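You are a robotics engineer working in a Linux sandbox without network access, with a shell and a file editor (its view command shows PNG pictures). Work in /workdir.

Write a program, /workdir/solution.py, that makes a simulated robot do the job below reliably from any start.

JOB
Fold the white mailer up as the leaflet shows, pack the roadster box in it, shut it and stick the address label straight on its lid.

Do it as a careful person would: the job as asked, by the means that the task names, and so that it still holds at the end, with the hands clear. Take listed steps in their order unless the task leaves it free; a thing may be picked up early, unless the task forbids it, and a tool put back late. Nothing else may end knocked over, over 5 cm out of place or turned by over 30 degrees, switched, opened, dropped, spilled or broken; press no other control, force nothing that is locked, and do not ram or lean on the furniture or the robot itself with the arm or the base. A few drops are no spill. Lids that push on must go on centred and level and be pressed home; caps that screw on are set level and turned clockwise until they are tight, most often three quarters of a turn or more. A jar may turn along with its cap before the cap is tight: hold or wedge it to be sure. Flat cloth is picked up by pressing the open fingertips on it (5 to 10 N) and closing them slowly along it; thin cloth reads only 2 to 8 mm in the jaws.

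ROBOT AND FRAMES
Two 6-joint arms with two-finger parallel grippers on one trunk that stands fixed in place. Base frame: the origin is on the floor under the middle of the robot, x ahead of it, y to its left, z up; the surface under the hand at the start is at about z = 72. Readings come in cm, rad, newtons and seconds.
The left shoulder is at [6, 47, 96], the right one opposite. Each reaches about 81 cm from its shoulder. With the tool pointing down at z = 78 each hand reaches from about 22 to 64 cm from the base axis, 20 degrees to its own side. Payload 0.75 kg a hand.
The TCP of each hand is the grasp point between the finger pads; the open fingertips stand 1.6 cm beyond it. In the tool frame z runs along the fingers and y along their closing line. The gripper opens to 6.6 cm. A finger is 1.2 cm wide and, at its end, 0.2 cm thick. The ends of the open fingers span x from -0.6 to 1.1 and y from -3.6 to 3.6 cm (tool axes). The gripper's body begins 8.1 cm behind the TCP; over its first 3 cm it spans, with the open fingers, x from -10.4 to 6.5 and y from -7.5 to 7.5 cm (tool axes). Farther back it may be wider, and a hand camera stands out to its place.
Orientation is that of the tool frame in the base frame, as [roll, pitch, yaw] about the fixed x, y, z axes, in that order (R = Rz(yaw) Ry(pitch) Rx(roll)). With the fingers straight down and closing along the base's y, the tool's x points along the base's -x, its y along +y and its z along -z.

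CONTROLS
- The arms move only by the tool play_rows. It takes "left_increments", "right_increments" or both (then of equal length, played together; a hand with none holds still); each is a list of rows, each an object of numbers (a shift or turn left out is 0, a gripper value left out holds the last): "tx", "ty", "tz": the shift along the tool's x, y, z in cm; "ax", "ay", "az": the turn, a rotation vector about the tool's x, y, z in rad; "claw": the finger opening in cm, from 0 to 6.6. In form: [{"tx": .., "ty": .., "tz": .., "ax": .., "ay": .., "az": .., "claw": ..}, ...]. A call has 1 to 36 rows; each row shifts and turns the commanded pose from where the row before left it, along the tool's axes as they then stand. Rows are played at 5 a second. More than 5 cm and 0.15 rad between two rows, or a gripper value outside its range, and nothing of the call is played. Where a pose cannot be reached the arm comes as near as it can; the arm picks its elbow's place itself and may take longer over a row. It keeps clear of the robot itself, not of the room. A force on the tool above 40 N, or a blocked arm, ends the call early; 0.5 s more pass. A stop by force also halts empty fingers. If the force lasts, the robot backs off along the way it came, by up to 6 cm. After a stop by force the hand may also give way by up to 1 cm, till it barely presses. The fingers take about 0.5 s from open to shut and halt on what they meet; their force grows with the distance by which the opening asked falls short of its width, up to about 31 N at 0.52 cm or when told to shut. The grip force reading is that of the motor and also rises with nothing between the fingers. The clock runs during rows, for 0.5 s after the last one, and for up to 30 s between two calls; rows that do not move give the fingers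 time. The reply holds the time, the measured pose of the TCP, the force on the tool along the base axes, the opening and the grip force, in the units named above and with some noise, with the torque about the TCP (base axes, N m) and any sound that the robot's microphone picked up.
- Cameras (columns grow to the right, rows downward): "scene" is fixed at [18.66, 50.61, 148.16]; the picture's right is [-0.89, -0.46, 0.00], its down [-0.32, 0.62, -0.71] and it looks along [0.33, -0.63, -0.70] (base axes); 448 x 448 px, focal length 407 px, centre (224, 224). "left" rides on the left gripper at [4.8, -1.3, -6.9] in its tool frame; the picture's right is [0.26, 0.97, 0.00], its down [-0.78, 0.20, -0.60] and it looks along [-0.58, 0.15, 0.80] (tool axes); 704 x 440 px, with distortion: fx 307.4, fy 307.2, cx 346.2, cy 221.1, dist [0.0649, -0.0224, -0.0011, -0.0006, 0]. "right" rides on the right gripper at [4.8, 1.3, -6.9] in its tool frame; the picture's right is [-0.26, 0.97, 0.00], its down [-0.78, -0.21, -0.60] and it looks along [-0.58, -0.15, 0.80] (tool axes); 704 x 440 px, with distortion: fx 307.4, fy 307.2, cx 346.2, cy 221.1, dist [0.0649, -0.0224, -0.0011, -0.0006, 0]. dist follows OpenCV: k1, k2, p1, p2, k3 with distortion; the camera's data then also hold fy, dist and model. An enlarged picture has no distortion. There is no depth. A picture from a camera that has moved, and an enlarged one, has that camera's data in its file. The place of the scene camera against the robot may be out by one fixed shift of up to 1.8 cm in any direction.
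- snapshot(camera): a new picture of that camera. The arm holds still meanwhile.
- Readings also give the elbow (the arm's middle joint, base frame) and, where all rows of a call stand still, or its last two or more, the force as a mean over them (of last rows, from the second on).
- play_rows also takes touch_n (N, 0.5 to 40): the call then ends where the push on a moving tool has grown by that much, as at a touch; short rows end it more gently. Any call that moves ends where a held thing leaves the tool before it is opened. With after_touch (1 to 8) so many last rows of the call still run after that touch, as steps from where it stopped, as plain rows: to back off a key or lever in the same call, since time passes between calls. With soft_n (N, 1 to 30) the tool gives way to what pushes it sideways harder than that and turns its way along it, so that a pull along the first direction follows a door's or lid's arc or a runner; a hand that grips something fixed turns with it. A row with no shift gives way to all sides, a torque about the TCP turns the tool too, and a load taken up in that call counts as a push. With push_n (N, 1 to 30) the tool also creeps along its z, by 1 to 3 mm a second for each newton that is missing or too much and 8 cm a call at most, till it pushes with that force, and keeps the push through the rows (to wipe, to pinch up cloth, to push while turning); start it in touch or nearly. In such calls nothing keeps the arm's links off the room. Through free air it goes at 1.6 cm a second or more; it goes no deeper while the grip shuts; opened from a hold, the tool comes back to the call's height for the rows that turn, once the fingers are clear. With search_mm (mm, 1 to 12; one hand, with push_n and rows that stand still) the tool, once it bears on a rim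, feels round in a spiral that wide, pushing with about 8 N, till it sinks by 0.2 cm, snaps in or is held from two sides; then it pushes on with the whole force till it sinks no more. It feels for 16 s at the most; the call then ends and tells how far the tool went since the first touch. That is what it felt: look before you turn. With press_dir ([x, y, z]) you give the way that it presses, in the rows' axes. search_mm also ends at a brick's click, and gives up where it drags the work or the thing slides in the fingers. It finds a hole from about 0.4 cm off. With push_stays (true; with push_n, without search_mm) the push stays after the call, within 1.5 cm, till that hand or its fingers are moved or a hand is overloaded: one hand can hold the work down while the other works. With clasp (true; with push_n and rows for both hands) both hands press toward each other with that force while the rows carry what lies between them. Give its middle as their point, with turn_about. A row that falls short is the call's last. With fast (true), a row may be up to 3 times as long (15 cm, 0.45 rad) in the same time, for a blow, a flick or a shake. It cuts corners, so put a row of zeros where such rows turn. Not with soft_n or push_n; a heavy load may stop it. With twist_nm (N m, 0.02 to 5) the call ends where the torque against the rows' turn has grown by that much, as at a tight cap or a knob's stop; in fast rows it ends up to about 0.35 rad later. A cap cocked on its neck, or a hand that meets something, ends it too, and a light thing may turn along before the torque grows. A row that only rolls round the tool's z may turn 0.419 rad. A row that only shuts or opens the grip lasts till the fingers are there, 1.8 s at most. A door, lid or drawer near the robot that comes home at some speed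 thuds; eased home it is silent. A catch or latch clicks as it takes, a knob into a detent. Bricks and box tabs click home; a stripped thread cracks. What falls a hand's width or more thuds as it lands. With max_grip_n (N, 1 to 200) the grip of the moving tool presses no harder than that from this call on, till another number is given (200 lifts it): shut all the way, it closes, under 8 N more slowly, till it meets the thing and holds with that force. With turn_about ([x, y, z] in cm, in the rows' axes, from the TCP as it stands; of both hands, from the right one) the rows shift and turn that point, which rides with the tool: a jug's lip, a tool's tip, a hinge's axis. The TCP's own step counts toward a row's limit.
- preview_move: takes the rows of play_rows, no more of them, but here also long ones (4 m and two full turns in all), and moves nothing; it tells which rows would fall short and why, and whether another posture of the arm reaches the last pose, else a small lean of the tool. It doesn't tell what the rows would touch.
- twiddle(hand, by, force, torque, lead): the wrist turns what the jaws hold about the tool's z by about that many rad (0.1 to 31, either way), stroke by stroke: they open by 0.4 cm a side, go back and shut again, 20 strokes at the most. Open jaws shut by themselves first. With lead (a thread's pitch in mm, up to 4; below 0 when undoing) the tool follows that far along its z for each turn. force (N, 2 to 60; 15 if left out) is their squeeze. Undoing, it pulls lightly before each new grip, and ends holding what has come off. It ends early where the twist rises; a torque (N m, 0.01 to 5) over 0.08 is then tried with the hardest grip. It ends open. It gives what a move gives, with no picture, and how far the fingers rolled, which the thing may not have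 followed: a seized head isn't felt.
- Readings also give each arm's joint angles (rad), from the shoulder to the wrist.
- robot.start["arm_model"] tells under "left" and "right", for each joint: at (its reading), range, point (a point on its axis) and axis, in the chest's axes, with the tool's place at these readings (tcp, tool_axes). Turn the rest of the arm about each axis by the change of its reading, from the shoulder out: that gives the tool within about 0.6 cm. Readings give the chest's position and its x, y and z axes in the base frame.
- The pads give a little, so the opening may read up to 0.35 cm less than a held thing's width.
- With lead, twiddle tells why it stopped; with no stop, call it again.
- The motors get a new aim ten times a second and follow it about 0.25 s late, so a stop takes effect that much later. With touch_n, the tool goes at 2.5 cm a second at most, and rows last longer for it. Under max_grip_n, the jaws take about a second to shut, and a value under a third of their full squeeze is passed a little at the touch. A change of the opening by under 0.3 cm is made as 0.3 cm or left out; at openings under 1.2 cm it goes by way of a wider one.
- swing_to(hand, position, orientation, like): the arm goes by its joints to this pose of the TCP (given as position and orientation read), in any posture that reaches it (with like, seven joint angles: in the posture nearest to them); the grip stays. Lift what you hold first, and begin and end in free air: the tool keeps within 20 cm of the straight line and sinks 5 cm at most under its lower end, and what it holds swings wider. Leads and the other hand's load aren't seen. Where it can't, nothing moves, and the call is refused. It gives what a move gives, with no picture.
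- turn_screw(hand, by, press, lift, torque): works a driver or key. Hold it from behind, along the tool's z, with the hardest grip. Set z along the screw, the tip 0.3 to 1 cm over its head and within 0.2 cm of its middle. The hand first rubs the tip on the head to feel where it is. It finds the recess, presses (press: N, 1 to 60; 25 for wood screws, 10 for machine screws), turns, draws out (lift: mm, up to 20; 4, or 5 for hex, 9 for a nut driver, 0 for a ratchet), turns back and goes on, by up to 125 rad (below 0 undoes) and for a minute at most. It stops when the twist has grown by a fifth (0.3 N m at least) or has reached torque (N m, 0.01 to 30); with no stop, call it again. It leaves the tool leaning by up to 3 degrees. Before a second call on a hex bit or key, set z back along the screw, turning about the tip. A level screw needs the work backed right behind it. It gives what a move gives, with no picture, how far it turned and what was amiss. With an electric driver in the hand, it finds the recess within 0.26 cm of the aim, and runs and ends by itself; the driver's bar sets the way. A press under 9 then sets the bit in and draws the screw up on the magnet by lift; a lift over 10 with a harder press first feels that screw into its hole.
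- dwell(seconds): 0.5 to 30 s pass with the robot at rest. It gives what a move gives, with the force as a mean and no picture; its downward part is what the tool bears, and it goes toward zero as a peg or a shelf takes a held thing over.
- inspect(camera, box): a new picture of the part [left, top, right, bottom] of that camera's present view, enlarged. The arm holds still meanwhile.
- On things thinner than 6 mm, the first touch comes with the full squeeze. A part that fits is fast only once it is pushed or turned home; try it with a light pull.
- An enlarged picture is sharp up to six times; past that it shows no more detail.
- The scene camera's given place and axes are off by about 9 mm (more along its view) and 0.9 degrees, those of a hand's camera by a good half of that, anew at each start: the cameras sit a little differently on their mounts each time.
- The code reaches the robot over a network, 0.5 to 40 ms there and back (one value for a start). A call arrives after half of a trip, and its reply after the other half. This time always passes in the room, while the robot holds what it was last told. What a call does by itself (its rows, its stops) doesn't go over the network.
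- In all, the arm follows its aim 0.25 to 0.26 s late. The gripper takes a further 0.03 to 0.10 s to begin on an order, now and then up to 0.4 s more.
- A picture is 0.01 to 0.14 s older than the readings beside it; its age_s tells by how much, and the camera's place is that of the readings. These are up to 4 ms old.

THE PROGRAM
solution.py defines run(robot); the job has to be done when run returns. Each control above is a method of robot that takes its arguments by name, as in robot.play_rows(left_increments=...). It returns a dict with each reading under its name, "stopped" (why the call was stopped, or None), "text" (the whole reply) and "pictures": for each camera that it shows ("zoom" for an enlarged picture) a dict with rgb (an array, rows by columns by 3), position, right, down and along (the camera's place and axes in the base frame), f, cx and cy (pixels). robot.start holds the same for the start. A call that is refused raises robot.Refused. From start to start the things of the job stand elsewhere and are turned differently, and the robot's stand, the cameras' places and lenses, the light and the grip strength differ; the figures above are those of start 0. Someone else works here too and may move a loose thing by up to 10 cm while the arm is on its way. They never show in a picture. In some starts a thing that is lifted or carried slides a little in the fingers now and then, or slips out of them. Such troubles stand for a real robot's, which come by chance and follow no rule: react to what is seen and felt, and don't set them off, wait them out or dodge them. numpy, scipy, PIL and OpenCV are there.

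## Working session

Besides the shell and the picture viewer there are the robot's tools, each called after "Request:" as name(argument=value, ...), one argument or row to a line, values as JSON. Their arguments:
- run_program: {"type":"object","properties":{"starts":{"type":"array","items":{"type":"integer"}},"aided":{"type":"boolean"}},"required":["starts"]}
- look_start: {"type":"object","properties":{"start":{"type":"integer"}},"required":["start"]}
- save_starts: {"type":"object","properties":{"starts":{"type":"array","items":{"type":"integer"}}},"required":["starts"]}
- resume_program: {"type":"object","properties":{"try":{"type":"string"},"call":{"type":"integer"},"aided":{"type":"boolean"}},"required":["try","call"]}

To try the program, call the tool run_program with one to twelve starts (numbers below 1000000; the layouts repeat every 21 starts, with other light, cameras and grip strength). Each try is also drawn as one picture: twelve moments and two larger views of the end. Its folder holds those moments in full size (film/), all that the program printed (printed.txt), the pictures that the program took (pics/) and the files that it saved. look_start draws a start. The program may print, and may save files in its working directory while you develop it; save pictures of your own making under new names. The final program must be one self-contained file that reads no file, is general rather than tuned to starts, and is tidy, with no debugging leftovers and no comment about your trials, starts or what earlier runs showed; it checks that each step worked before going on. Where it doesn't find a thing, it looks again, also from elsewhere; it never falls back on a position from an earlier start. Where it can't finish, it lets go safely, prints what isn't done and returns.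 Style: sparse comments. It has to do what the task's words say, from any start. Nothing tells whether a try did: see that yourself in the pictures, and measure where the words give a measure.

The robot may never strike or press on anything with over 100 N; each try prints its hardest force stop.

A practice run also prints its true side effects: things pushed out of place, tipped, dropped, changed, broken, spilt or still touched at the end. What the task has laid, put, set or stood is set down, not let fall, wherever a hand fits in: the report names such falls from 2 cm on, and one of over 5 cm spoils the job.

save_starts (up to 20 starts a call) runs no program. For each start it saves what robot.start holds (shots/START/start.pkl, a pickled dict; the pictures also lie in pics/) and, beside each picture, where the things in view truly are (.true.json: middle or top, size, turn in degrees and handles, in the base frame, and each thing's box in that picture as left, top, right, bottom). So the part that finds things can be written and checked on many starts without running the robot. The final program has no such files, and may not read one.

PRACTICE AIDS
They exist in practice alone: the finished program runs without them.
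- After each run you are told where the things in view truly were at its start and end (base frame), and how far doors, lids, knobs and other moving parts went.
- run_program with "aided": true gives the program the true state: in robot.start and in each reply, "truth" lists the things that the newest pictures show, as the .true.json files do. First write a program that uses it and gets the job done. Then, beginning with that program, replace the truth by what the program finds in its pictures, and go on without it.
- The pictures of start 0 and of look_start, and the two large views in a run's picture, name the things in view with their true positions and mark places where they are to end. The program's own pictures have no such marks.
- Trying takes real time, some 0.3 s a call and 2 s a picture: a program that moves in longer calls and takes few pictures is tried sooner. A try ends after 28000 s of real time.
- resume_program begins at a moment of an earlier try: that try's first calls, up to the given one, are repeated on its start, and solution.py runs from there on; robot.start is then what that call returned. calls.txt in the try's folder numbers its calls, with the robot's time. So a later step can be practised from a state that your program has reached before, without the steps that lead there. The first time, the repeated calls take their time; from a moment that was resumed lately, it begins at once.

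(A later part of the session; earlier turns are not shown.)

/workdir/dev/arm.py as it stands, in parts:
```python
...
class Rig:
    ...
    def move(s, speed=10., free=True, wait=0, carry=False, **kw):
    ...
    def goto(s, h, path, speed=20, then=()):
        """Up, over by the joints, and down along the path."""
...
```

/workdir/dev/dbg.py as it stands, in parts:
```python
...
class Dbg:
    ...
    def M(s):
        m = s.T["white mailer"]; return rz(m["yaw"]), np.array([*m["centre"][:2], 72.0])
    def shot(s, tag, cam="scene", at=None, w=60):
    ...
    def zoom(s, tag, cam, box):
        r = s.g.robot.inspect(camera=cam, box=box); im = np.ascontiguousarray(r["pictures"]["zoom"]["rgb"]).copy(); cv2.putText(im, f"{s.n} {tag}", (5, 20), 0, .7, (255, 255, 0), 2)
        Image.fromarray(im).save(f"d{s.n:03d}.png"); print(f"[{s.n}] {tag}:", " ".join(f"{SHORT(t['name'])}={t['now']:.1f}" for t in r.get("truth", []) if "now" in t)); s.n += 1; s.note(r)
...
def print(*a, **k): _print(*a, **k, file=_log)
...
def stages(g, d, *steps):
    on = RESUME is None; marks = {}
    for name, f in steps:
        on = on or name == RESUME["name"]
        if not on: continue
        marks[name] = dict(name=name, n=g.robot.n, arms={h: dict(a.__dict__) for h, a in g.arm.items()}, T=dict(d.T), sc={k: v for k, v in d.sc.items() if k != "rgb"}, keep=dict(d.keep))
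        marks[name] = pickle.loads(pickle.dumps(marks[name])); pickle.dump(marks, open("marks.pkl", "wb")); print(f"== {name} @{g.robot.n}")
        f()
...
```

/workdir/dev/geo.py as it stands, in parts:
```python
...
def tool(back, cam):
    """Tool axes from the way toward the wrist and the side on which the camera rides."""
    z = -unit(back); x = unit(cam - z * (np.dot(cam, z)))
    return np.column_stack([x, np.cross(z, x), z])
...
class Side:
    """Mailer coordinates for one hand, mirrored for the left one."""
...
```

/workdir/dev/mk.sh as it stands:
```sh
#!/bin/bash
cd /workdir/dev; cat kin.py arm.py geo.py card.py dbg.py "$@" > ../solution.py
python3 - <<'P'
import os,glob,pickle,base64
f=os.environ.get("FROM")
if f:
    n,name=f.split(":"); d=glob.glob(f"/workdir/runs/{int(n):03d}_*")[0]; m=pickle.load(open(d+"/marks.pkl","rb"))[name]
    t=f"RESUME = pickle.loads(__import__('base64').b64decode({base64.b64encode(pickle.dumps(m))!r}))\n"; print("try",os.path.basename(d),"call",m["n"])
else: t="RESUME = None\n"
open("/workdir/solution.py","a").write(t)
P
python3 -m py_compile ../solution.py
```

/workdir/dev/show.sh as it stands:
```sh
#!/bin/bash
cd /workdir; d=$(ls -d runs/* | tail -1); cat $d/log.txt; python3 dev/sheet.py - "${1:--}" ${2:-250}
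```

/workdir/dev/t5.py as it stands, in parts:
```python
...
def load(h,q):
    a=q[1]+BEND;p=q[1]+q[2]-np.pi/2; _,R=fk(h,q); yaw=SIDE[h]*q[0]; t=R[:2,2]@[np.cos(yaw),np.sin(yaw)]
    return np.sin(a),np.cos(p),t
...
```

```bash
cd /workdir; cat dev/ops0.py dev/ops1.py dev/ops2.py
```

```text
def home(g, *hands):
    for h in hands: g.goto(h, [(np.array([30, -32 * SIDE[h], 93.]), DOWN)])
def approach(g, m, p, R, w, back=4, up=4):
    h = m.h
    p = np.array(p, float); hi = p - R[:, 2] * back; hi2 = hi + UP * up
    g.goto(h, [m(hi2, R, w), m(hi, R), m(p, R)], 12)
def hover(g, m, u, v, by=35, az=0, w=6.6):
    R = lean(by, az); p = np.array([u, v, .28 + low(R)])
    approach(g, m, p + UP, R, w, 0, 6)
def press(g, h, force=23):
    g.sync(h); p = g.arm[h].goal[0] * [1, 1, 0] + UP * (72.28 + low(g.arm[h].goal[1]))
    g.move(**{h: [(p,), (p, None, None, -force * UP)]}, speed=4, free=False)
def unhold(g, h):
    a = g.arm[h]; p, R = a.pose()
    g.move(**{h: [(p + 3 * UP, R), (p + 11 * UP, R)]}, speed=20)
def leave(g, h, by=6, up=10):
    p, R = g.arm[h].goal
    g.move(**{h: [(p - R[:, 2] * by,), (p - R[:, 2] * by + up * UP,)]}, speed=15)
def wallpt(sv, u, r, a, off=0):
    return np.array([u, sv * (5.26 + r * C(a) + off * S(a)), .14 + r * S(a) - off * C(a)])
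def about(axis, a): return rv(unit(axis) * np.radians(a))
def turned(p, R, centre, axis, a):
    Q = about(axis, a); return Q @ (np.array(p, float) - centre) + centre, Q @ R
def shut(g, h, at, force=200):
    g.arm[h].claw = 0
    g.move(**{h: [at]}, speed=2, free=False, wait=3, max_grip_n=9)
    g.move(**{h: [at]}, free=False, wait=2, max_grip_n=force)
def pry(g, d, m, o, E, n, path, cam, tilt=8, G=6, w=5.5, speed=5, hold=None):
    h = m.h; E = np.array([*E, 0.]); arm = g.arm[h]
    R = tool(C(tilt) * UP + S(tilt) * n, cam)
    approach(g, m, tipat(E + n * .5 + UP * .9, R, w, n), R, w, 0); print(gap(g, h, [arm.goal]))
    if not g.touch(h, -UP, 2): print("no table")
    rep(g, m, n, f"land"); p = arm.goal[0]; out = m(n)[0] - m(ZERO)[0]
    (hold or press)(g, o.h, 20); d.at(o.h, "holder")
    F = -G * out
    g.jaws(h, w - 1.2, 2); rep(g, m, n, f"push")
    g.move(**{h: [(p, None, None, F - 2 * UP)]}, speed=3, free=False); rep(g, m, n, f"load")
    g.move(**{h: [(p + m(x)[0] - m(ZERO)[0], None, None, F + UP) for x in path]}, speed=speed, free=False); rep(g, m, n, f"lift")
def rod(g, d, m, o, sv, top, then=()):
    h = m.h; arm = g.arm[h]
    pry(g, d, m, o, (13.17, 6.9 * sv), U, [4.67 * np.array([C(a) - 1, 0, S(a)]) for a in (13, 26, 40)], -V)
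    d.shot('pried', at=m([10, 7 * sv, 0])[0], w=50)
    p = arm.goal[0]; out = m(U)[0] - m(ZERO)[0]
    arm.claw = 6.6; g.move(**{h: [(p + out + UP,), (p + 3 * out + 3 * UP,)]}, max_grip_n=200, free=False)
    R = tool([C(33), 0, S(33)], -V)
    def at(p, f=ZERO): return m(tipat(p, R, 6.6, -UP), R, 6.6, f)
    def arc(a, F=0, u=7.3):
        r = np.interp(a, [10, 35], [3.5, 3.9])
        return at(wallpt(sv, u, r, a, .14) + [0, sv * .6, 0], F * np.array([0, -sv * S(a), C(a)]))
    g.goto(h, [at([16, sv * 8.4, 4])], then=then); g.move(**{h: [at([14.3, sv * 8.5, .8])]}, speed=8)
    g.move(**{h: [at([13.3, sv * 8.6, .55]), at([11, sv * 9.3, .5])]}, speed=4); rep(g, m, -UP, "low")
    path = [at([9, sv * 9.3, .5]), arc(11, 4, 8.5), arc(16, 6, 7.8), arc(22, 7, 7)] + [arc(a, 7) for a in np.linspace(35, top, 4)]; print(gap(g, h, path))
    g.move(**{h: path}, speed=4, free=False); d.at(h); d.shot("rod", w=90)
    if then: return
    g.move(**{h: [arc(a) for a in np.linspace(top, top / 2 - 8, 4)[1:]]}, speed=6, free=False)
    leave(g, h, 7, 5)
def front(g, d, m, o, to):
    h = m.h; arm = g.arm[h]; hinge = np.array([8.5, -5.26, .14])
    R = tool(UP, -U); p = np.array([10.3, -5.26, 1.9])
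    def edge(a, w, z=None): return m([10.3, -5.3 - 4.5 * C(a) + w / 2, z or max(.8, 4.5 * S(a) - 2.3)], R, w)
    g.goto(h, [edge(0, 4.8, 7)])
    g.move(**{h: [edge(0, 4.8, .9)]}, speed=7)
    g.move(**{h: [edge(a, 4.8) for a in (35, 48, 60, 72)]}, speed=3, free=False); d.shot("arc", cam=h)
    shut(g, h, m(p, R, 0)); d.at(h); d.shot("pinched", cam=h)
    unhold(g, o.h); home(g, o.h); d.shot("free")
    def at(m, a): return m(*turned(p - UP * .5 * min(1, max(a, 0) / 20), R, hinge, -U, a), 0)
    g.move(**{h: [at(m, a) for a in (10, 20, 30, 40, 48)]}, speed=5, free=False); d.at(h); d.shot(f"over", at=m(hinge)[0], w=70)
    g.took(g.robot.dwell(seconds=25))
    g.move(**{h: [at(m, a) for a in (40, 25, 10, -5)]}, speed=7, free=False)
    g.move(**{h: [at(Side(to, m.sign), -5)]}, speed=5, free=False)
    arm.claw = 4; g.move(**{h: [arm.goal[:1]]}, free=False, wait=2); leave(g, h, 6, 3); d.shot("done", cam=h)
def back(g, d, m, o):
    h = m.h; arm = g.arm[h]; hinge = np.array([0, 5.26, .14])
    rod(g, d, m, o, 1, 64); d.shot("left", w=70, at=m([8, 7, 3])[0])
def back2(g, d, m, o):
    h = m.h; arm = g.arm[h]; hinge = np.array([0, 5.26, .14])
    R = tool([.35, -.25, 1], -U); n = np.array([0, -S(28), C(28)]); p = np.array([12.3, 6.3, .55])
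    g.goto(h, [m(p + 6 * n, R, 0)]); print(gap(g, h, [m(p, R, 0)]))
    g.move(**{h: [m(p + 2.5 * n), m(p), m(p, None, None, -4 * UP)]}, speed=5, free=False, wait=5); d.at(h); d.shot("press", w=70, at=m([8, 7, 3])[0])
    g.move(**{h: [m(p + 4 * n), m(p + 4 * n + [4, 0, 4])]}, speed=15); d.shot("flat", w=70, at=m([8, 7, 3])[0])
    def pose(a, lid=None, drift=0, off=0, w=6.6, u=6.5, F=0, tilt=30, raised=0):
        lid = a if lid is None else lid
        rad = np.array([0, C(lid), S(lid)]); nrm = np.array([0, -S(lid), C(lid)])
        R = tool(C(tilt) * (C(raised) * U + S(raised) * nrm) + S(tilt) * rad, -rad)
        return m(tipat(hinge + U * u - V * drift + 4.81 * np.array([0, C(a), S(a)]) + rad * 5.7 - nrm * (off + .14), R, w, -nrm), R, w, F * nrm - UP * np.interp(a, [90, 110], [0, 9]))
    over = [(75, 75, .4), (90, 90, 1.1), (105, 105, 2), (115, 115, 2.8), (125, 123, 3.3), (135, 128, 3.4), (141, 125, 3.4)]
    path = [pose(15, off=1.6, u=13.5, raised=33), pose(15, off=1.6, u=10, raised=33), pose(20, off=.5, u=7.5, raised=28), pose(35, u=6.5, raised=14, F=1), pose(50, F=2), pose(60, w=2.5, F=2)]
    g.goto(h, path[:1], then=path + [pose(*x) for x in over]); print(gap(g, h, path))
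    for x in path[1:]: g.move(**{h: [x]}, speed=7, free=False); d.at(h)
    d.shot("out", w=90)
    shut(g, h, pose(62, None, 0, -.14, 0)); d.at(h); d.shot("pinched", cam=h)
    if arm.width < .08: raise Stopped("missed")
    unhold(g, o.h); home(g, o.h); d.shot("free", w=90)
    for A in (over[:3], over[3:4], over[4:5], over[5:6], over[6:]):
        path = [pose(*a, -.14, 0) for a in A]; print(gap(g, h, path))
        g.move(**{h: path}, speed=6, free=False); d.at(h); d.shot(f"{A[-1]}", w=90)
    g.took(g.robot.dwell(seconds=25))
    for a in ((138, 100, 3.4), (135, 85, 3.4), (105, 70, 2.5), (82, 68, 2)): g.move(**{h: [pose(*a, -.14, 0)]}, speed=8, free=False); d.at(h); d.shot("back", w=90)
    arm.claw = 4; g.move(**{h: [arm.goal[:1]]}, free=False, wait=2); leave(g, h, 8, 3); d.shot("done", cam=h); home(g, h); d.shot("done", w=90)
def finger(R, w, side, depth=8):
    """Points along the edges of one finger (or both, for side None), from the middle between the tips."""
    ks = (-1, 1) if side is None else (np.sign(R[:, 1] @ side),)
    return np.array([[x * min(.6 + .33 * s, 2.7), k * (w / 2 + (min(.2 + .42 * s, 2.5) if t else .085 * s)), -s] for k in ks for s in np.arange(0, depth, .15) for x in (-1, 0, 1) for t in (0, 1)]) @ R.T
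def against(folds, name, u, v, R, w=0, side=None, depth=4):
    """Where the tool has to be for a finger to bear on a panel's outer face with its tip over (u, v)."""
    Q, t = placed(folds)[name]; tip = ZERO if side is None else -tipat(ZERO, R, w, side)
    P = (finger(R, w, side, depth) - tip) @ Q + [u, v, 0]; outline = np.array(PANELS[name][3], np.float32)
    on = [p[2] for p in P if cv2.pointPolygonTest(outline, (float(p[0]), float(p[1])), False) >= 0]
    return Q @ [u, v, -max(on, default=0)] + t - tip
def hold(g, d, m, to=None):
    h = m.h; R = tool([S(25), 0, C(25)], -U); p = np.array([3.2, -5.26, 1.8])
    def edge(a, w, z=None): return m([3.2 + ((z or 1.8) - 1.8) * .47, -5.4 - 4.74 * C(a) + w / 2, z or 1.8], R, w)
    g.goto(h, [edge(50, 5, 8)]); g.move(**{h: [edge(50, 5)]}, speed=8)
    g.move(**{h: [edge(a, 4) for a in (70, 84)]}, speed=3, free=False)
    shut(g, h, m(p, R, 0)); d.at(h)
    if to: g.move(**{h: [Side(to, m.sign)(p, R)]}, speed=5, free=False)
def bear(g, h, force=15):
    g.sync(h); p = g.arm[h].goal[0]
    g.move(**{h: [(p, None, None, -force * UP)]}, speed=4, free=False)
def ear(g, d, m, sv):
    h = m.h; name = "RBE" if sv > 0 else "RFE"; wall = "BW" if sv > 0 else "FW"; w = 5.5 if sv > 0 else 0
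    def at(e, a, rho=3, up=0):
        R = tool([np.interp(e, [10, 100], [.42, .1]), np.interp(e, [10, 100], [0, -.1]), 1] if sv > 0 else [.1, 0, 1], -U)
        return m(against({wall: a if sv > 0 else 90, name: e}, name, 8.5 + rho, sv * 7.5, R, w, V if w else None) - R[:, 2] * up, R, w)
    path = [at(-15, 74, 3.3), at(10, 82), at(35, 86), at(60, 88), at(80, 88), at(100, 88), at(120, 88), at(132, 88), at(144, 88)]
    g.goto(h, [at(-15, 74, 3.8, 6)], then=path); print(gap(g, h, path))
    g.move(**{h: path[:1]}, speed=10); g.move(**{h: path[1:]}, speed=6, free=False); d.at(h); d.shot("ear", w=70)
    g.took(g.robot.dwell(seconds=12))
    g.move(**{h: [at(125, 88, 3.3), at(100, 86, 3.7), at(65, 82, 4), at(62, 82, 4, 6)]}, speed=8, free=False); d.shot("rest", w=70)
def flap(a, top): return dict(ROW=a, RWT=min(top * .7, 60 + top / 6), RIW=top - min(top * .7, 60 + top / 6))
def pryflap(g, d, m, o):
    h = m.h; E = np.array([18.68, -.8, 0])
    pry(g, d, m, o, E[:2], U, [spot(flap(*x), "RIW", *E) - E for x in ((0, 13), (0, 26), (3, 38), (8, 46))], V, hold=bear)
    d.shot('pried', at=m([12, 0, 0])[0], w=50)
    p = g.arm[h].goal[0]; out = m(U)[0] - m(ZERO)[0]
    g.move(**{h: [(p + 2 * out + UP,), (p + 5 * out + 2 * UP,)]}, max_grip_n=200, free=False); d.shot("rest", at=m([12, 0, 0])[0], w=50)
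def roll(g, d, m):
    h = m.h; arm = g.arm[h]
    def tilt(by): return tool([S(by), -.1, C(by)], V)
    def edge(a, top, out=0):
        R = tilt(12); return m(spot(flap(a, top), "RIW", 18.68, 0, .1) + R[:, 2] * 1.1 + U * (.62 + out), R, 0)
    def at(a, top, by, w=0, rho=3.2):
        R = tilt(by)
        return m(against(flap(a, top), "RIW", 14.31 + rho, 0, R, w, -U if w else None, .4), R, w)
    up = [[edge(2, 18), edge(8, 30)], [edge(20, 40), edge(36, 48)], [at(55, 54, 12), at(72, 56, 12)]]
    over = [[at(84, 60, 10, 2), at(90, 68, 8, 4)], [at(92, 80, 4, 4.6), at(92, 95, 2, 4.6)], [at(92, 115, 2, 4.3), at(92, 135, 2, 3.5)], [at(91, 150, 2, 2.8), at(90, 165, 1, 1.9)]]
    g.goto(h, [m([21, 0, 3], tilt(12), 0)], then=sum(up + over, [])); print(gap(g, h, sum(up + over, [])))
    g.move(**{h: [m([20.3, 0, .3]), m([19.3, 0, .3])]}, speed=4, free=False); d.at(h); d.shot("under", at=m([12, 0, 0])[0], w=50)
    for x in up + over: g.move(**{h: x}, speed=5, free=False); d.at(h); d.shot("roll", at=m([8, 0, 3])[0], w=50)
    d.shot("roll", cam=h)
    shut(g, h, m([8.49, 0, 1.7], tilt(0), 0), 20); d.at(h); d.shot("shut", at=m([8, 0, 3])[0], w=50)
    arm.claw = 3; g.move(**{h: [arm.goal[:1]]}, free=False, wait=2, max_grip_n=200); leave(g, h, 6, 3); d.shot("done", cam=h); d.shot("done", w=70)
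```

```bash
cd /workdir; cat dev/ops3.py dev/e11.py dev/e12.py dev/e6.py dev/off.py dev/sheet.py
```

```text
def backpose(m, a, w, out=0, u=7.2, r=3.0, by=60):
    rad = np.array([0, C(a), S(a)]); R = tool(S(by) * U + C(by) * rad, -rad)
    return m(np.array([u, 5.26, .14]) + r * rad - R[:, 2] * out, R, w)
def holdback(g, d, m, a, to=None):
    h = m.h
    path = [backpose(m, a, 4, 9), backpose(m, a, 4)]
    g.goto(h, path, speed=8); print(gap(g, h, path)); d.shot("around", cam=h)
    shut(g, h, backpose(m, a, 0)); d.at(h)
    g.move(**{h: [backpose(m, 91, 0)]}, speed=4, free=False)
    if to: g.move(**{h: [backpose(Side(to, m.sign), 91, 0)]}, speed=5, free=False)
def earpose(m, sv, e, a=90, rho=3.3, back=0, r=1.7):
    name = "RBE" if sv > 0 else "RFE"; wall = "BW" if sv > 0 else "FW"
    R = lean(52, np.interp(e, [0, 130], [12, -15] if sv > 0 else [3, 0]))
    return m(against({wall: a, name: e}, name, 8.5 + rho, sv * (5.26 + r), R) - R[:, 2] * back, R, 0)
def ear(g, d, m, sv, a0=90, dwell=6):
    h = m.h; at = lambda e, a, *x: earpose(m, sv, e, max(a, a0), *x)
    path = [at(-15, 74, 3.5), at(10, 82), at(35, 84), at(60, 84), at(80, 84), at(100, 84), at(120, 84), at(132, 84), at(143, 84)]
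    g.goto(h, [at(-15, 74, 3.8, 5)], then=path); print(gap(g, h, path))
    g.move(**{h: path[:1]}, speed=10)
    g.move(**{h: path[1:]}, speed=6, free=False)
    d.at(h); d.shot("ear", w=70)
    g.took(g.robot.dwell(seconds=dwell))
    g.move(**{h: [at(125, 84), at(100, 84), at(65, 82), at(62, 82, 3.3, 5)]}, speed=8, free=False)
def crease(g, d, m):
    h = m.h; R = tool([.15, -.1, 1], -U)
    def at(a, F=ZERO): return m(against(dict(FW=a), "FW", 5, -9.2, R), R, 0, F)
    g.goto(h, [m([5, -8.5, 7], R, 0)]); g.move(**{h: [at(70)]})
    g.move(**{h: [at(a, 4 * np.array([0, S(a), C(a)])) for a in (90, 105, 120, 133)] + [at(147, np.array([0, 6, -22]))]}, speed=5, free=False, wait=3); d.at(h); d.shot("over", cam=h)
    g.move(**{h: [at(a) for a in (140, 125, 110, 90, 75)]}, speed=8, free=False); leave(g, h, 6, 0)
def sweep(g, d, m, o):
    h = m.h; R = lean(50, 0)
    def at(a, top, rho=3.2): return m(against(flap(a, top), "RIW", 14.31 + rho, 0, R), R, 0)
    path = [at(18, 28), at(30, 40), at(50, 40, 3), at(75, 36, 3), at(88, 40, 3), at(90, 60, 3), at(90, 85, 3)]
    g.goto(h, [m([23, 0, 4], R, 0)], then=path); print(gap(g, h, [m([19, 0, 1.3], R, 0)] + path))
    p, Q = g.arm[o.h].pose(); tipped = turned(p, Q, m([-8.83, 0, 0])[0], m(-V)[0] - m(ZERO)[0], 6.5 * m.sign)
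    g.move(**{h: [m([21, 0, 1.3])], o.h: [tipped]}, speed=6, free=False)
    g.move(**{h: [m([18, 0, 1.3])]}, speed=6, free=False)
    g.move(**{h: [at(9, 14)] * 2, o.h: [(p, Q), (p, Q, None, -20 * UP)]}, speed=5, free=False); d.at(h); d.at(o.h); d.shot("under", at=m([8, 0, 3])[0], w=60)
    for x in (path[:2], path[2:5], path[5:]): g.move(**{h: x}, speed=6, free=False); d.at(h); d.shot("sweep", at=m([8, 0, 3])[0], w=50)
    g.move(**{h: [at(80, 55, 3), at(55, 45, 3), at(35, 35, 3)]}, speed=12, free=False); leave(g, h, 4, 0); d.shot("rest", at=m([8, 0, 3])[0], w=50)
def roll(g, d, m, v=-.6):
    h = m.h; arm = g.arm[h]
    def tilt(by): return tool([S(by), -.12, C(by)], V)
    def at(a, top, by, w=5, rho=3.0):
        R = tilt(by)
        return m(against(flap(a, top), "RIW", 14.31 + rho, v, R, w, -U, 2), R, w)
    over = [[at(60, 50, 10), at(84, 60, 8), at(90, 72, 6), at(91, 95, 3)], [at(91, 115, 2, 4.4), at(91, 135, 1, 3.4)], [at(91, 150, 1, 2.7)], [at(90, 165, 0, 1.9)]]
    g.jaws(h, 5, 1, max_grip_n=200); g.goto(h, [at(25, 40, 10)], then=sum(over, [])); print(gap(g, h, sum(over, [])))
    g.move(**{h: sum(over, [])}, speed=5, free=False); d.at(h)
def go(g, d):
    L = lambda: Side(d.M(), -1); Rr = lambda: Side(d.M(), 1)
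    def ears(): ear(g, d, Rr(), 1); ear(g, d, Rr(), -1, 86)
    stages(g, d, ("ears2", lambda: crease(g, d, Rr())), ("ears3", ears), ("sweep", lambda: sweep(g, d, Rr(), L())), ("roll", lambda: roll(g, d, Rr())), ("left", lambda: 0))
def go(g, d):
    m = Side(d.M(), 1); h = m.h; R = tool([0, -.12, 1], V)
    def fin():
        def look(): d.at(h, g.last[h + "_gripper_force"]); d.zoom("tab", "left", [225, 110, 320, 160]); print("   ", d.note(g.robot.snapshot(camera="scene")))
        look()
        for w, F in ((1.5, 0), (1.2, 0), (0, 0), (0, 20)):
            g.move(**{h: [m([8.97 - max(w, .96) / 2, -.6, 2.1], R, w, -F * UP)]}, speed=3, free=False, wait=3); look()
        for n in (15, 8, 4):
            g.move(**{h: [m([8.49, -.6, 2.1], R, 0, -20 * UP)]}, speed=3, free=False, wait=5, max_grip_n=n); look()
    stages(g, d, ("roll", lambda: roll(g, d, m)), ("fin", fin))
def go(g, d):
    L = lambda: Side(d.M(), -1); Rr = lambda: Side(d.M(), 1)
    def a():
        home(g, "left", "right"); d.shot("start")
        hover(g, L(), 0, 0, 35, 0, 6.6); print(g.arm["left"].q)
        rod(g, d, Rr(), L(), -1, 88); d.shot("up", w=90)
    def b():
        front(g, d, Rr(), L(), (rz(-95), np.array([33, -4, 72.]))); home(g, "right"); d.shot("front up")
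    def c():
        hover(g, L(), 0, 1.3, 30, 0, 6.6); print(g.arm["left"].q)
        back(g, d, Rr(), L())
    def slide():
        a = g.arm["left"]; p, R = a.goal
        g.move(left=[(p, R, None, -14 * UP), (p + [3, 5.5, 0], rz(4) @ R, None, -14 * UP), (p + [3, 5.5, 0], rz(4) @ R, None, -20 * UP)], speed=4, free=False); d.at("left"); d.shot("slid")
    stages(g, d, ("rod", a), ("pinch", b), ("lid", c), ("lid2", slide), ("lid3", lambda: back2(g, d, Rr(), L())), ("ears", lambda: 0))
import os,builtins
os.chdir('/tmp')
for f in "kin arm geo card dbg ops0 ops1 ops2".split(): exec(open(f'/workdir/dev/{f}.py').read())
print=builtins.print
import sys,glob
from PIL import Image
runs=sorted(glob.glob('/workdir/runs/*'))
d=runs[-1] if len(sys.argv)<2 or sys.argv[1]=='-' else glob.glob(f'/workdir/runs/{int(sys.argv[1]):03d}_*')[0]
fs=sorted(glob.glob(d+'/d[0-9]*.png'))
if len(sys.argv)>2 and sys.argv[2]!='-': fs=[fs[i] for i in eval('list('+sys.argv[2]+')') if i<len(fs)]
H=int(sys.argv[3]) if len(sys.argv)>3 else 300
ims=[Image.open(f) for f in fs]; ims=[i.resize((int(i.width*H/i.height),H),Image.LANCZOS) for i in ims]
x=y=0;pos=[]
for i in ims:
    if x+i.width>1500: x=0;y+=H
    pos.append((x,y));x+=i.width
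W=Image.new('RGB',(max(p[0]+i.width for p,i in zip(pos,ims)),y+H))
for p,i in zip(pos,ims): W.paste(i,p)
W.save('/workdir/v/a.png'); print(d,W.size)
```

View /workdir/v/a.png

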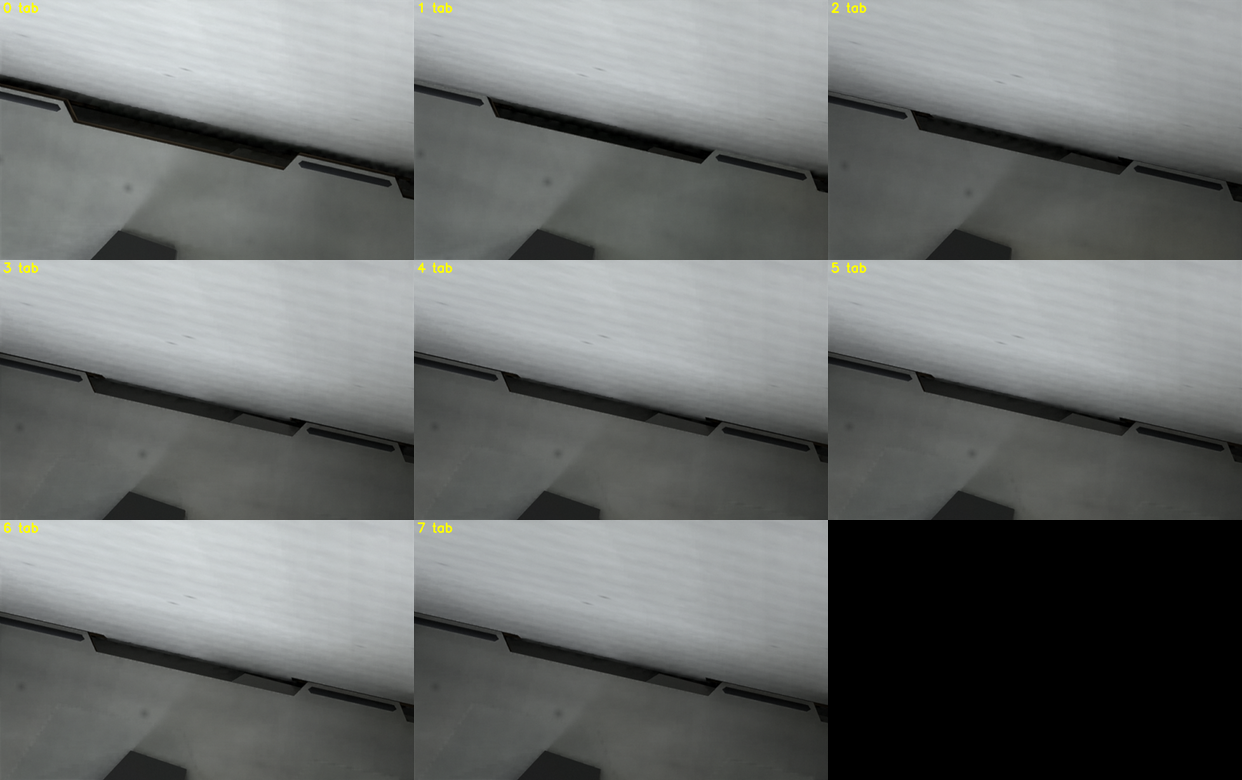

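```bash
cd /workdir; cat runs/072*/log.txt; cat runs/069*/log.txt; ls v start0 start0/pics; ls runs/072*/
```

```text
== roll @175
stand 5.8 gap 10.9 body z 9.9 feeder 16.6 q4..6 [-0.2  0.6 -2.3] [ 0.   0.8 -2.1]
  ! 180 stopped in row 20 (right hand): the held thing left the tool
slip stopped in row 20 (right hand): the held thing left the tool; the commanded pose is now the measured one
     r tip [ 8.06 -0.38  2.51] err [-0.11  0.22  0.4 ] F [-1.2  1.5  4.5] w 1.78
== fin @184
    1.6 r tip [ 8.06 -0.38  2.51] err [-0.11  0.22  0.4 ] F [-1.2  1.5  4.5] w 1.78
[0] tab: RWT=73.5 RIW=90.5 ROW=88.7 LBE=-1.2 RFE=89.5 RBE=89.4 LLW=5.0 LOW=1.0 BW=91.4 RLW=-0.4 FW=81.3 LID=-15.2
    BW=91 FW=81 LBE=-1 LLW=5 LOW=1 LWT=1 RBE=89 RFE=90 RIW=90 ROW=89 RWT=74 M=[36.8, 0.5, 72.1] -90.0 t0
    5.3 r tip [ 8.29 -0.36  2.45] err [-0.03  0.24  0.35] F [-3.3  2.3  1.2] w 1.33
[1] tab: RWT=72.1 RIW=99.2 ROW=90.3 RFE=91.8 LBE=-1.2 RBE=89.7 LLW=4.9 LOW=1.0 LWT=1.3 BW=91.5 RLW=-0.4 FW=81.6
    BW=92 FW=82 LBE=-1 LLW=5 LOW=1 LWT=1 RBE=90 RFE=92 RIW=99 ROW=90 RWT=72 M=[36.8, 0.5, 72.1] -90.0 t0
  ! 190 stopped in row 3 (right hand): the held thing left the tool
slip stopped in row 3 (right hand): the held thing left the tool; the commanded pose is now the measured one
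    2.1 r tip [ 8.39 -0.38  2.31] err [-0.08  0.22  0.21] F [ 6.5 -2.6  3.8] w 1.08
[2] tab: RIW=109.7 ROW=89.8 RWT=67.1 RFE=89.5 LBE=-1.2 RBE=89.5 LLW=4.1 LOW=1.0 LWT=1.3 BW=91.8 RLW=-0.4 FW=81.9
    BW=92 FW=82 LBE=-1 LLW=4 LOW=1 LWT=1 RBE=90 RFE=90 RIW=110 ROW=90 RWT=67 M=[36.8, 0.5, 72.1] -90.0 t0
    21.5 r tip [ 8.47 -0.36  2.34] err [-0.12  0.24  0.24] F [-6.5  3.6 -3.6] w 0.84
[3] tab: RIW=113.1 ROW=90.1 RWT=66.8 RFE=89.6 LBE=-1.2 RBE=89.6 LLW=4.2 LOW=1.0 LWT=1.3 BW=91.8 RLW=-0.4 FW=81.9
    BW=92 FW=82 LBE=-1 LLW=4 LOW=1 LWT=1 RBE=90 RFE=90 RIW=113 ROW=90 RWT=67 M=[36.8, 0.5, 72.2] -90.0 t0
    21.7 r tip [ 8.46 -0.4   2.3 ] err [-0.13  0.2   0.2 ] F [-6.9  6.  17.9] w 0.84
[4] tab: RIW=112.9 ROW=90.1 RWT=67.1 RFE=89.6 LBE=-1.2 RBE=89.6 LLW=4.0 LOW=1.0 LWT=1.3 BW=91.8 RLW=-0.4 FW=81.8
    BW=92 FW=82 LBE=-1 LLW=4 LOW=1 LWT=1 RBE=90 RFE=90 RIW=113 ROW=90 RWT=67 M=[36.8, 0.5, 72.1] -90.0 t0
    21.6 r tip [ 8.47 -0.41  2.29] err [-0.12  0.19  0.19] F [-6.3  6.3 19.3] w 0.84
[5] tab: RIW=112.3 ROW=90.1 RWT=67.7 RFE=89.6 LBE=-1.2 RBE=89.6 LLW=4.0 LOW=1.0 LWT=1.3 BW=91.8 RLW=-0.4 FW=81.9
    BW=92 FW=82 LBE=-1 LLW=4 LOW=1 LWT=1 RBE=90 RFE=90 RIW=112 ROW=90 RWT=68 M=[36.8, 0.5, 72.1] -90.0 t0
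    21.2 r tip [ 8.47 -0.42  2.29] err [-0.12  0.18  0.19] F [-5.8  4.5 20.4] w 0.84
[6] tab: RIW=112.0 ROW=90.1 RWT=68.0 RFE=89.6 LBE=-1.2 RBE=89.6 LLW=4.0 LOW=1.0 LWT=1.3 BW=91.8 RLW=-0.4 FW=81.9
    BW=92 FW=82 LBE=-1 LLW=4 LOW=1 LWT=1 RBE=90 RFE=90 RIW=112 ROW=90 RWT=68 M=[36.8, 0.5, 72.1] -90.0 t0
    21.7 r tip [ 8.47 -0.43  2.29] err [-0.12  0.17  0.19] F [-5.7  5.5 19.9] w 0.84
[7] tab: RIW=111.8 ROW=90.0 RWT=68.2 RFE=89.5 LBE=-1.2 RBE=89.5 LLW=4.0 LOW=1.0 LWT=1.3 BW=91.8 RLW=-0.4 FW=81.9
    BW=92 FW=82 LBE=-1 LLW=4 LOW=1 LWT=1 RBE=90 RFE=90 RIW=112 ROW=90 RWT=68 M=[36.8, 0.5, 72.1] -90.0 t0
== roll @175
stand 5.8 gap 10.9 body z 9.9 feeder 16.6 q4..6 [-0.2  0.6 -2.3] [ 0.   0.8 -2.1]
     r tip [ 7.63 -0.49  5.23] err [0.02 0.11 0.27] F [ 6.8 -3.6  4.5] w 4.97
[0] roll: BW=91 FW=80 LBE=-1 LLW=7 LOW=1 LWT=1 RBE=90 RFE=94 RIW=20 ROW=91 RWT=71 M=[36.7, 0.4, 72.1] -90.0 t0
     r tip [ 7.29 -0.35  3.48] err [-0.26  0.15  0.52] F [ 5.3 -3.4  4.9] w 3.39
[1] roll: BW=91 FW=82 LBE=-1 LLW=6 LOW=1 LWT=1 RBE=90 RFE=96 RIW=46 ROW=90 RWT=81 M=[36.7, 0.4, 72.1] -90.0 t0
  ! play_rows stopped in row 1 (right hand): the held thing left the tool; the commanded pose is now the measured one
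slip stopped in row 1 (right hand): the held thing left the tool; the commanded pose is now the measured one
     r tip [ 7.68 -0.4   2.65] err [-0.13  0.1   0.22] F [ 4.2 -2.9 -1.4] w 2.59
[2] roll: BW=92 FW=83 LBE=-1 LLW=5 LOW=1 LWT=1 RBE=89 RFE=89 RIW=64 ROW=88 RWT=85 M=[36.7, 0.5, 72.2] -90.0 t0
     r tip [ 8.12 -0.42  2.5 ] err [-0.15  0.08  0.39] F [ 6.6 -3.9  5.4] w 1.78
[3] roll: BW=91 FW=84 LBE=-1 LLW=5 LOW=1 LWT=1 RBE=90 RFE=91 RIW=75 ROW=89 RWT=88 M=[36.7, 0.5, 72.1] -90.0 t0
    18.2 r tip [ 8.16 -0.41  2.49] err [-0.26  0.09  0.59] F [ 2.  -2.8 17.8] w 1.5
[4] shut: BW=92 FW=84 LBE=-1 LLW=5 LOW=1 LWT=1 RBE=90 RFE=90 RIW=89 ROW=90 RWT=77 M=[36.7, 0.5, 72.1] -90.0 t0
  ! play_rows stopped in row 4 (right hand): the held thing left the tool; the commanded pose is now the measured one
slip stopped in row 4 (right hand): the held thing left the tool; the commanded pose is now the measured one
slip stopped in row 4 (right hand): the held thing left the tool; the commanded pose is now the measured one
    3.1 r tip [ 8.48 -0.34  2.04] err [-0.11  0.16  0.14] F [-6.9  5.  -1.1] w 0.94
[5] shut: BW=92 FW=83 LBE=-1 LLW=4 LOW=1 LWT=1 RBE=90 RFE=90 RIW=109 ROW=90 RWT=71 M=[36.7, 0.5, 72.2] -90.0 t0
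    31.7 r tip [ 8.47 -0.38  2.05] err [-0.12  0.12  0.15] F [-1.6  2.4 -1.7] w 0.84
[6] shut: BW=92 FW=83 LBE=-1 LLW=5 LOW=1 LWT=1 RBE=90 RFE=90 RIW=109 ROW=90 RWT=71 M=[36.7, 0.5, 72.2] -90.0 t0
[7] done: BW=92 LBE=-1 LLW=5 LOW=1 LWT=1 LID=-14 RFE=90 RIW=109 ROW=90 RWT=70 M=[36.7, 0.5, 72.2] -90.0 t0
[8] done: BW=92 LBE=-1 LLW=5 LOW=1 LWT=1 LID=-14 RFE=90 RIW=108 ROW=90 RWT=70 M=[36.7, 0.5, 72.2] -90.0 t0
== left @209
start0:
pics

start0/pics:
000_left.json
000_left.png
000_right.json
000_right.png
000_scene.json
000_scene.png

v:
a.png
b.png
scenes0.png
scenes1.png
calls.txt
d000.png
d001.png
d002.png
d003.png
d004.png
d005.png
d006.png
d007.png
data.pkl
film
film.png
log.txt
marks.pkl
pics
printed.txt
solution.py
```

```bash
cd /workdir; python3 - <<'E'
import json
t=json.load(open('shots/8/pics/000_scene.true.json'))
for x in t['things']:
    if 'right' in x['name'] or 'mailer' not in x['name'] or x['name'] in('white mailer','white mailer inside'): print(x)
print([k for k in t])
E
cat runs/072*/printed.txt | tail -20; ls runs/072*/pics | head -30; ls runs/00[2-6]*/ | head -80
```

```text
{'name': 'white mailer', 'centre': [37.9, -1.5, 72.1], 'size': [17.6, 10.5, 0.3], 'yaw': -85.0, 'tilt': 0, 'foot_top_z': [72.0, 72.3], 'box': [107, 274, 191, 343]}
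{'name': 'roadster box', 'centre': [53.6, 31.9, 73.7], 'size': [10.0, 4.4, 3.4], 'yaw': 41.0, 'tilt': 0, 'foot_top_z': [72.0, 75.4], 'box': [159, 185, 177, 215]}
{'name': 'white mailer inside', 'top': [38.3, -1.5, 72.3], 'size': [13.2, 7.8], 'yaw': -85.0}
{'name': 'address label', 'centre': [52.9, -34.6, 79.5], 'size': [6.0, 8.0, 0.0], 'yaw': -79.0, 'tilt': 0, 'foot_top_z': [79.4, 79.6], 'box': [267, 348, 326, 391]}
{'name': 'white mailer right front ear', 'centre': [31.3, -12.9, 72.1], 'handles': [[31.9, -14.6, 72.1]], 'moves': 'turns', 'axis': [-1.0, -0.09, 0.0], 'pivot': [30.9, -10.7, 72.1], 'now': -0.0, 'shut_open': [90.0, 0.0], 'box': [120, 343, 150, 365]}
{'name': 'white mailer right outer wall', 'centre': [38.9, -12.7, 72.1], 'moves': 'turns', 'axis': [-1.0, -0.09, 0.0], 'pivot': [38.7, -10.3, 72.1], 'now': -0.0, 'shut_open': [90.0, 0.0], 'box': [143, 323, 203, 360]}
{'name': 'white mailer right wall top', 'centre': [39.1, -15.4, 72.1], 'moves': 'turns', 'axis': [-1.0, -0.09, 0.0], 'pivot': [39.1, -15.1, 72.1], 'now': 0.0, 'shut_open': [90.0, 0.0], 'box': [155, 339, 203, 361]}
{'name': 'white mailer right inner wall', 'centre': [39.4, -18.1, 72.1], 'handles': [[39.5, -19.7, 72.1]], 'moves': 'turns', 'axis': [-1.0, -0.09, 0.0], 'pivot': [39.1, -15.8, 72.1], 'now': 0.0, 'shut_open': [90.0, 0.0], 'box': [156, 341, 214, 377]}
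['time_s', 'things']
215_zoom.json
215_zoom.png
225_zoom.json
225_zoom.png
226_scene.json
226_scene.png
228_zoom.json
228_zoom.png
229_scene.json
229_scene.png
235_zoom.json
235_zoom.png
236_scene.json
236_scene.png
238_zoom.json
238_zoom.png
239_scene.json
239_scene.png
241_zoom.json
241_zoom.png
242_scene.json
242_scene.png
244_zoom.json
244_zoom.png
245_scene.json
245_scene.png
247_zoom.json
247_zoom.png
248_scene.json
248_scene.png
runs/002_start8/:
blank.png
calls.txt
feeder.png
film
film.png
grip.png
leaf.png
leaf1.png
leaf2.png
leaf3.png
leaf4.png
pics
printed.txt
solution.py

runs/003_start8/:
a.pkl
a.png
b.pkl
b.png
c.pkl
c.png
calls.txt
d.pkl
d.png
film
film.png
pics
printed.txt
s.pkl
s.png
s2.pkl
s2.png
solution.py

runs/004_start8/:
a.pkl
a.png
a1.pkl
a1.png
a2.pkl
a2.png
a3.pkl
a3.png
a4.pkl
a4.png
b.pkl
b.png
b1.pkl
b1.png
b2.pkl
b2.png
c.pkl
c.png
calls.txt
d.pkl
d.png
film
film.png
pics
printed.txt
solution.py

runs/005_start8/:
calls.txt
film
film.png
g0.pkl
g0.png
g1.pkl
g1.png
g2.pkl
g2.png
pics
printed.txt
solution.py

runs/006_start8/:
calls.txt
```

View /workdir/runs/002_start8/leaf.png

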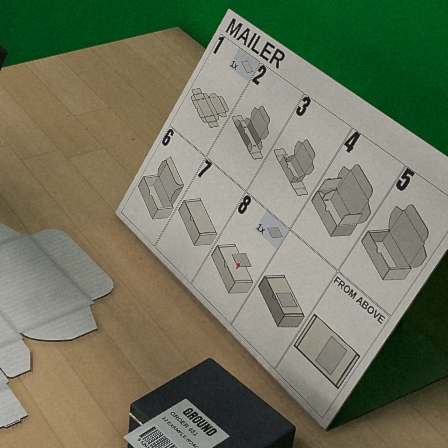

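View /workdir/runs/003_start8/a.png

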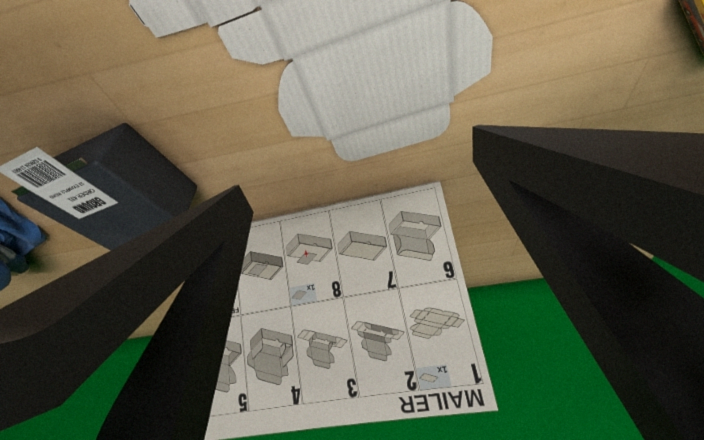

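```bash
cd /workdir; cat > dev/e13.py <<'E'
def peek(g, d, h, P, tag, w=45):
    c = g.robot.snapshot(camera=h)["pictures"][h]; x = P - c["position"]
    px = np.array([x @ c["right"], x @ c["down"]]) / (x @ c["along"]) * c["f"] + [c["cx"], c["cy"]]
    d.zoom(tag, h, [int(px[0] - w * 1.3), int(px[1] - w), int(px[0] + w * 1.3), int(px[1] + w)])
def go(g, d):
    m = Side(d.M(), 1); h = m.h
    def look():
        R = tool([.2, -.12, 1], V)
        g.goto(h, [m([19, -3.5, 6], R, 6.6), m([19, -3.5, 1.5], R, 6.6)]); d.shot("tab", cam=h); peek(g, d, h, m([18.9, -2.65, .28])[0], "tab", 50);  peek(g, d, h, m([18.9, 2.65, .28])[0], "tab", 50)
        g.move(**{h: [m([19, -2.5, 9], R), m([8, -2.5, 9], R), m([8, -2.5, 5.5], R)]}); d.shot("slot", cam=h); peek(g, d, h, m([8.1, -2.65, .28])[0], "slot", 40); peek(g, d, h, m([8.1, 2.65, .28])[0], "slot", 40)
    stages(g, d, ("sweep", look))
E
FROM=68:sweep dev/mk.sh ops0.py ops1.py ops2.py ops3.py e13.py
```

```text
try 068_start8 call 159
```

Request:
resume_program(
  try="068_start8",
  call=159,
  aided=true,
)

```text
start 8: the program crashed; ended at 275 s after 10 calls; force stops 0; side effects: parcel back is still touched; parcel left dust is still touched; picture: runs/073_start8/film.png
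truly, at the start (base frame, cm): white mailer middle [37.9, -1.5, 72.1], turned -85.0 degrees; roadster box middle [53.6, 31.9, 73.7], turned 41.0 degrees; white mailer inside top [38.3, -1.5, 72.3], turned -85.0 degrees; address label middle [52.9, -34.6, 79.5], turned -79.0 degrees; white mailer left outer wall middle [36.9, 9.7, 72.1], turned to -0.0 degrees (shut 90.0, open 0.0); white mailer left wall top middle [36.6, 12.4, 72.1], turned to 0.0 degrees (shut 90.0, open 0.0); white mailer left front ear middle [29.4, 8.5, 72.1], turned to -0.0 degrees (shut 90.0, open 0.0); white mailer left inner wall middle [36.4, 15.1, 72.1], turned to 0.0 degrees (shut 90.0, open 0.0); white mailer left back ear middle [44.4, 9.9, 72.1], turned to 0.0 degrees (shut 90.0, open 0.0); white mailer right front ear middle [31.3, -12.9, 72.1], turned to -0.0 degrees (shut 90.0, open 0.0); white mailer front wall middle [30.3, -2.2, 72.1], turned to 0.0 degrees (shut 90.0, open 0.0); white mailer right outer wall middle [38.9, -12.7, 72.1], turned to -0.0 degrees (shut 90.0, open 0.0); white mailer right wall top middle [39.1, -15.4, 72.1], turned to 0.0 degrees (shut 90.0, open 0.0); white mailer right inner wall middle [39.4, -18.1, 72.1], turned to 0.0 degrees (shut 90.0, open 0.0); white mailer back wall middle [45.5, -0.8, 72.1], turned to -0.0 degrees (shut 90.0, open 0.0); white mailer left lid wing middle [52.2, 9.2, 72.1], turned to 0.0 degrees (shut 90.0, open 0.0)
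truly, at the end (base frame, cm): white mailer middle [36.8, 0.2, 72.2], turned -90.0 degrees; roadster box middle [53.6, 31.9, 73.7], turned 41.0 degrees; white mailer inside top [37.2, 0.2, 72.3], turned -90.0 degrees; address label middle [52.9, -34.6, 79.5], turned -79.0 degrees; white mailer left back ear middle [42.0, 11.0, 74.4], turned to -1.3 degrees (shut 90.0, open 0.0); white mailer right inner wall middle [36.9, -16.4, 72.2], turned to -0.0 degrees (shut 90.0, open 0.0); white mailer left lid wing middle [43.1, 9.7, 82.0], turned to 4.6 degrees (shut 90.0, open 0.0); white mailer left outer wall middle [36.8, 11.5, 72.2], turned to 0.1 degrees (shut 90.0, open 0.0); white mailer right wall top middle [36.9, -13.8, 72.2], turned to 1.1 degrees (shut 90.0, open 0.0); white mailer back wall middle [42.1, 0.3, 74.6], turned to 90.9 degrees (shut 90.0, open 0.0); white mailer right outer wall middle [36.9, -11.0, 72.2], turned to 0.0 degrees (shut 90.0, open 0.0); white mailer lid middle [43.3, 0.3, 81.9], turned to -14.9 degrees (shut 90.0, open 0.0); white mailer left inner wall middle [36.7, 16.9, 72.2], turned to -0.0 degrees (shut 90.0, open 0.0); white mailer right front ear middle [33.4, -8.7, 74.8], turned to 80.2 degrees (shut 90.0, open 0.0); white mailer right back ear middle [39.9, -8.4, 74.4], turned to 84.9 degrees (shut 90.0, open 0.0); white mailer front wall middle [31.1, 0.2, 74.5], turned to 78.6 degrees (shut 90.0, open 0.0)
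truly, parts that move: white mailer left outer wall turns from 90 (shut) to 0 (open) degrees: -0 at the start, -0 to 0.5 on the way, 0.1 at the end; white mailer left wall top turns from 90 (shut) to 0 (open) degrees: 0 at the start, 0 to 0 on the way, 0 at the end; white mailer left front ear turns from 90 (shut) to 0 (open) degrees: -0 at the start, -12.4 to -0 on the way, -4.1 at the end; white mailer left inner wall turns from 90 (shut) to 0 (open) degrees: 0 at the start, 0 to 0 on the way, -0 at the end; white mailer left back ear turns from 90 (shut) to 0 (open) degrees: 0 at the start, -1.3 to 0 on the way, -1.3 at the end; white mailer right front ear turns from 90 (shut) to 0 (open) degrees: -0 at the start, -12.7 to 136.9 on the way, 80.2 at the end; white mailer front wall turns from 90 (shut) to 0 (open) degrees: 0 at the start, 0 to 143.6 on the way, 78.6 at the end; white mailer right outer wall turns from 90 (shut) to 0 (open) degrees: -0 at the start, -0 to 0.2 on the way, 0 at the end
Traceback (most recent call last):
  File "solution.py", line 355, in run
    try: go(g, d)
         ~~^^^^^^
  File "solution.py", line 572, in go
    stages(g, d, ("sweep", look))
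    ~~~~~~^^^^^^^^^^^^^^^^^^^^^^^
  File "solution.py", line 349, in stages
    f()
    ~^^
  File "solution.py", line 570, in look
    g.goto(h, [m([19, -3.5, 6], R, 6.6), m([19, -3.5, 1.5], R, 6.6)]); d.shot("tab", cam=h); peek(g, d, h, m([18.9, -2.65, .28])[0], "tab", 50);  peek(g, d, h, m([18.9, 2.65, .28])[0], "tab", 50)
                                                                                                                                                  ~~~~^^^^^^^^^^^^^^^^^^^^^^^^^^^^^^^^^^^^^^^^^^^^^
  File "solution.py", line 565, in peek
    d.zoom(tag, h, [int(px[0] - w * 1.3), int(px[1] - w), int(px[0] + w * 1.3), int(px[1] + w)])
    ~~~~~~^^^^^^^^^^^^^^^^^^^^^^^^^^^^^^^^^^^^^^^^^^^^^^^^^^^^^^^^^^^^^^^^^^^^^^^^^^^^^^^^^^^^^^
  File "solution.py", line 295, in zoom
    r = s.g.robot.inspect(camera=cam, box=box); im = np.ascontiguousarray(r["pictures"]["zoom"]["rgb"]).copy(); cv2.putText(im, f"{s.n} {tag}", (5, 20), 0, .7, (255, 255, 0), 2)
  File "solution.py", line 337, in call
    r = getattr(s.r, k)(**kw); s.n += 1
Refused: -139 is not a number from 0 to 440
```

```bash
cd /workdir; dev/show.sh - 370
```

```text
== sweep @159
[0] tab: BW=91 LBE=-1 LFE=-4 LLW=5 RBE=85 RFE=80 RWT=1 M=[36.8, 0.2, 72.2] -90.0 t0
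[1] tab: LBE=-1.3 RIW=-0.0 LLW=4.6 LOW=0.1 RWT=1.1 LWT=0.0 BW=90.9 ROW=0.0 LIW=-0.0 RFE=80.2 LFE=-4.1 RBE=84.9
/workdir/runs/073_start8 (1181, 370)
```

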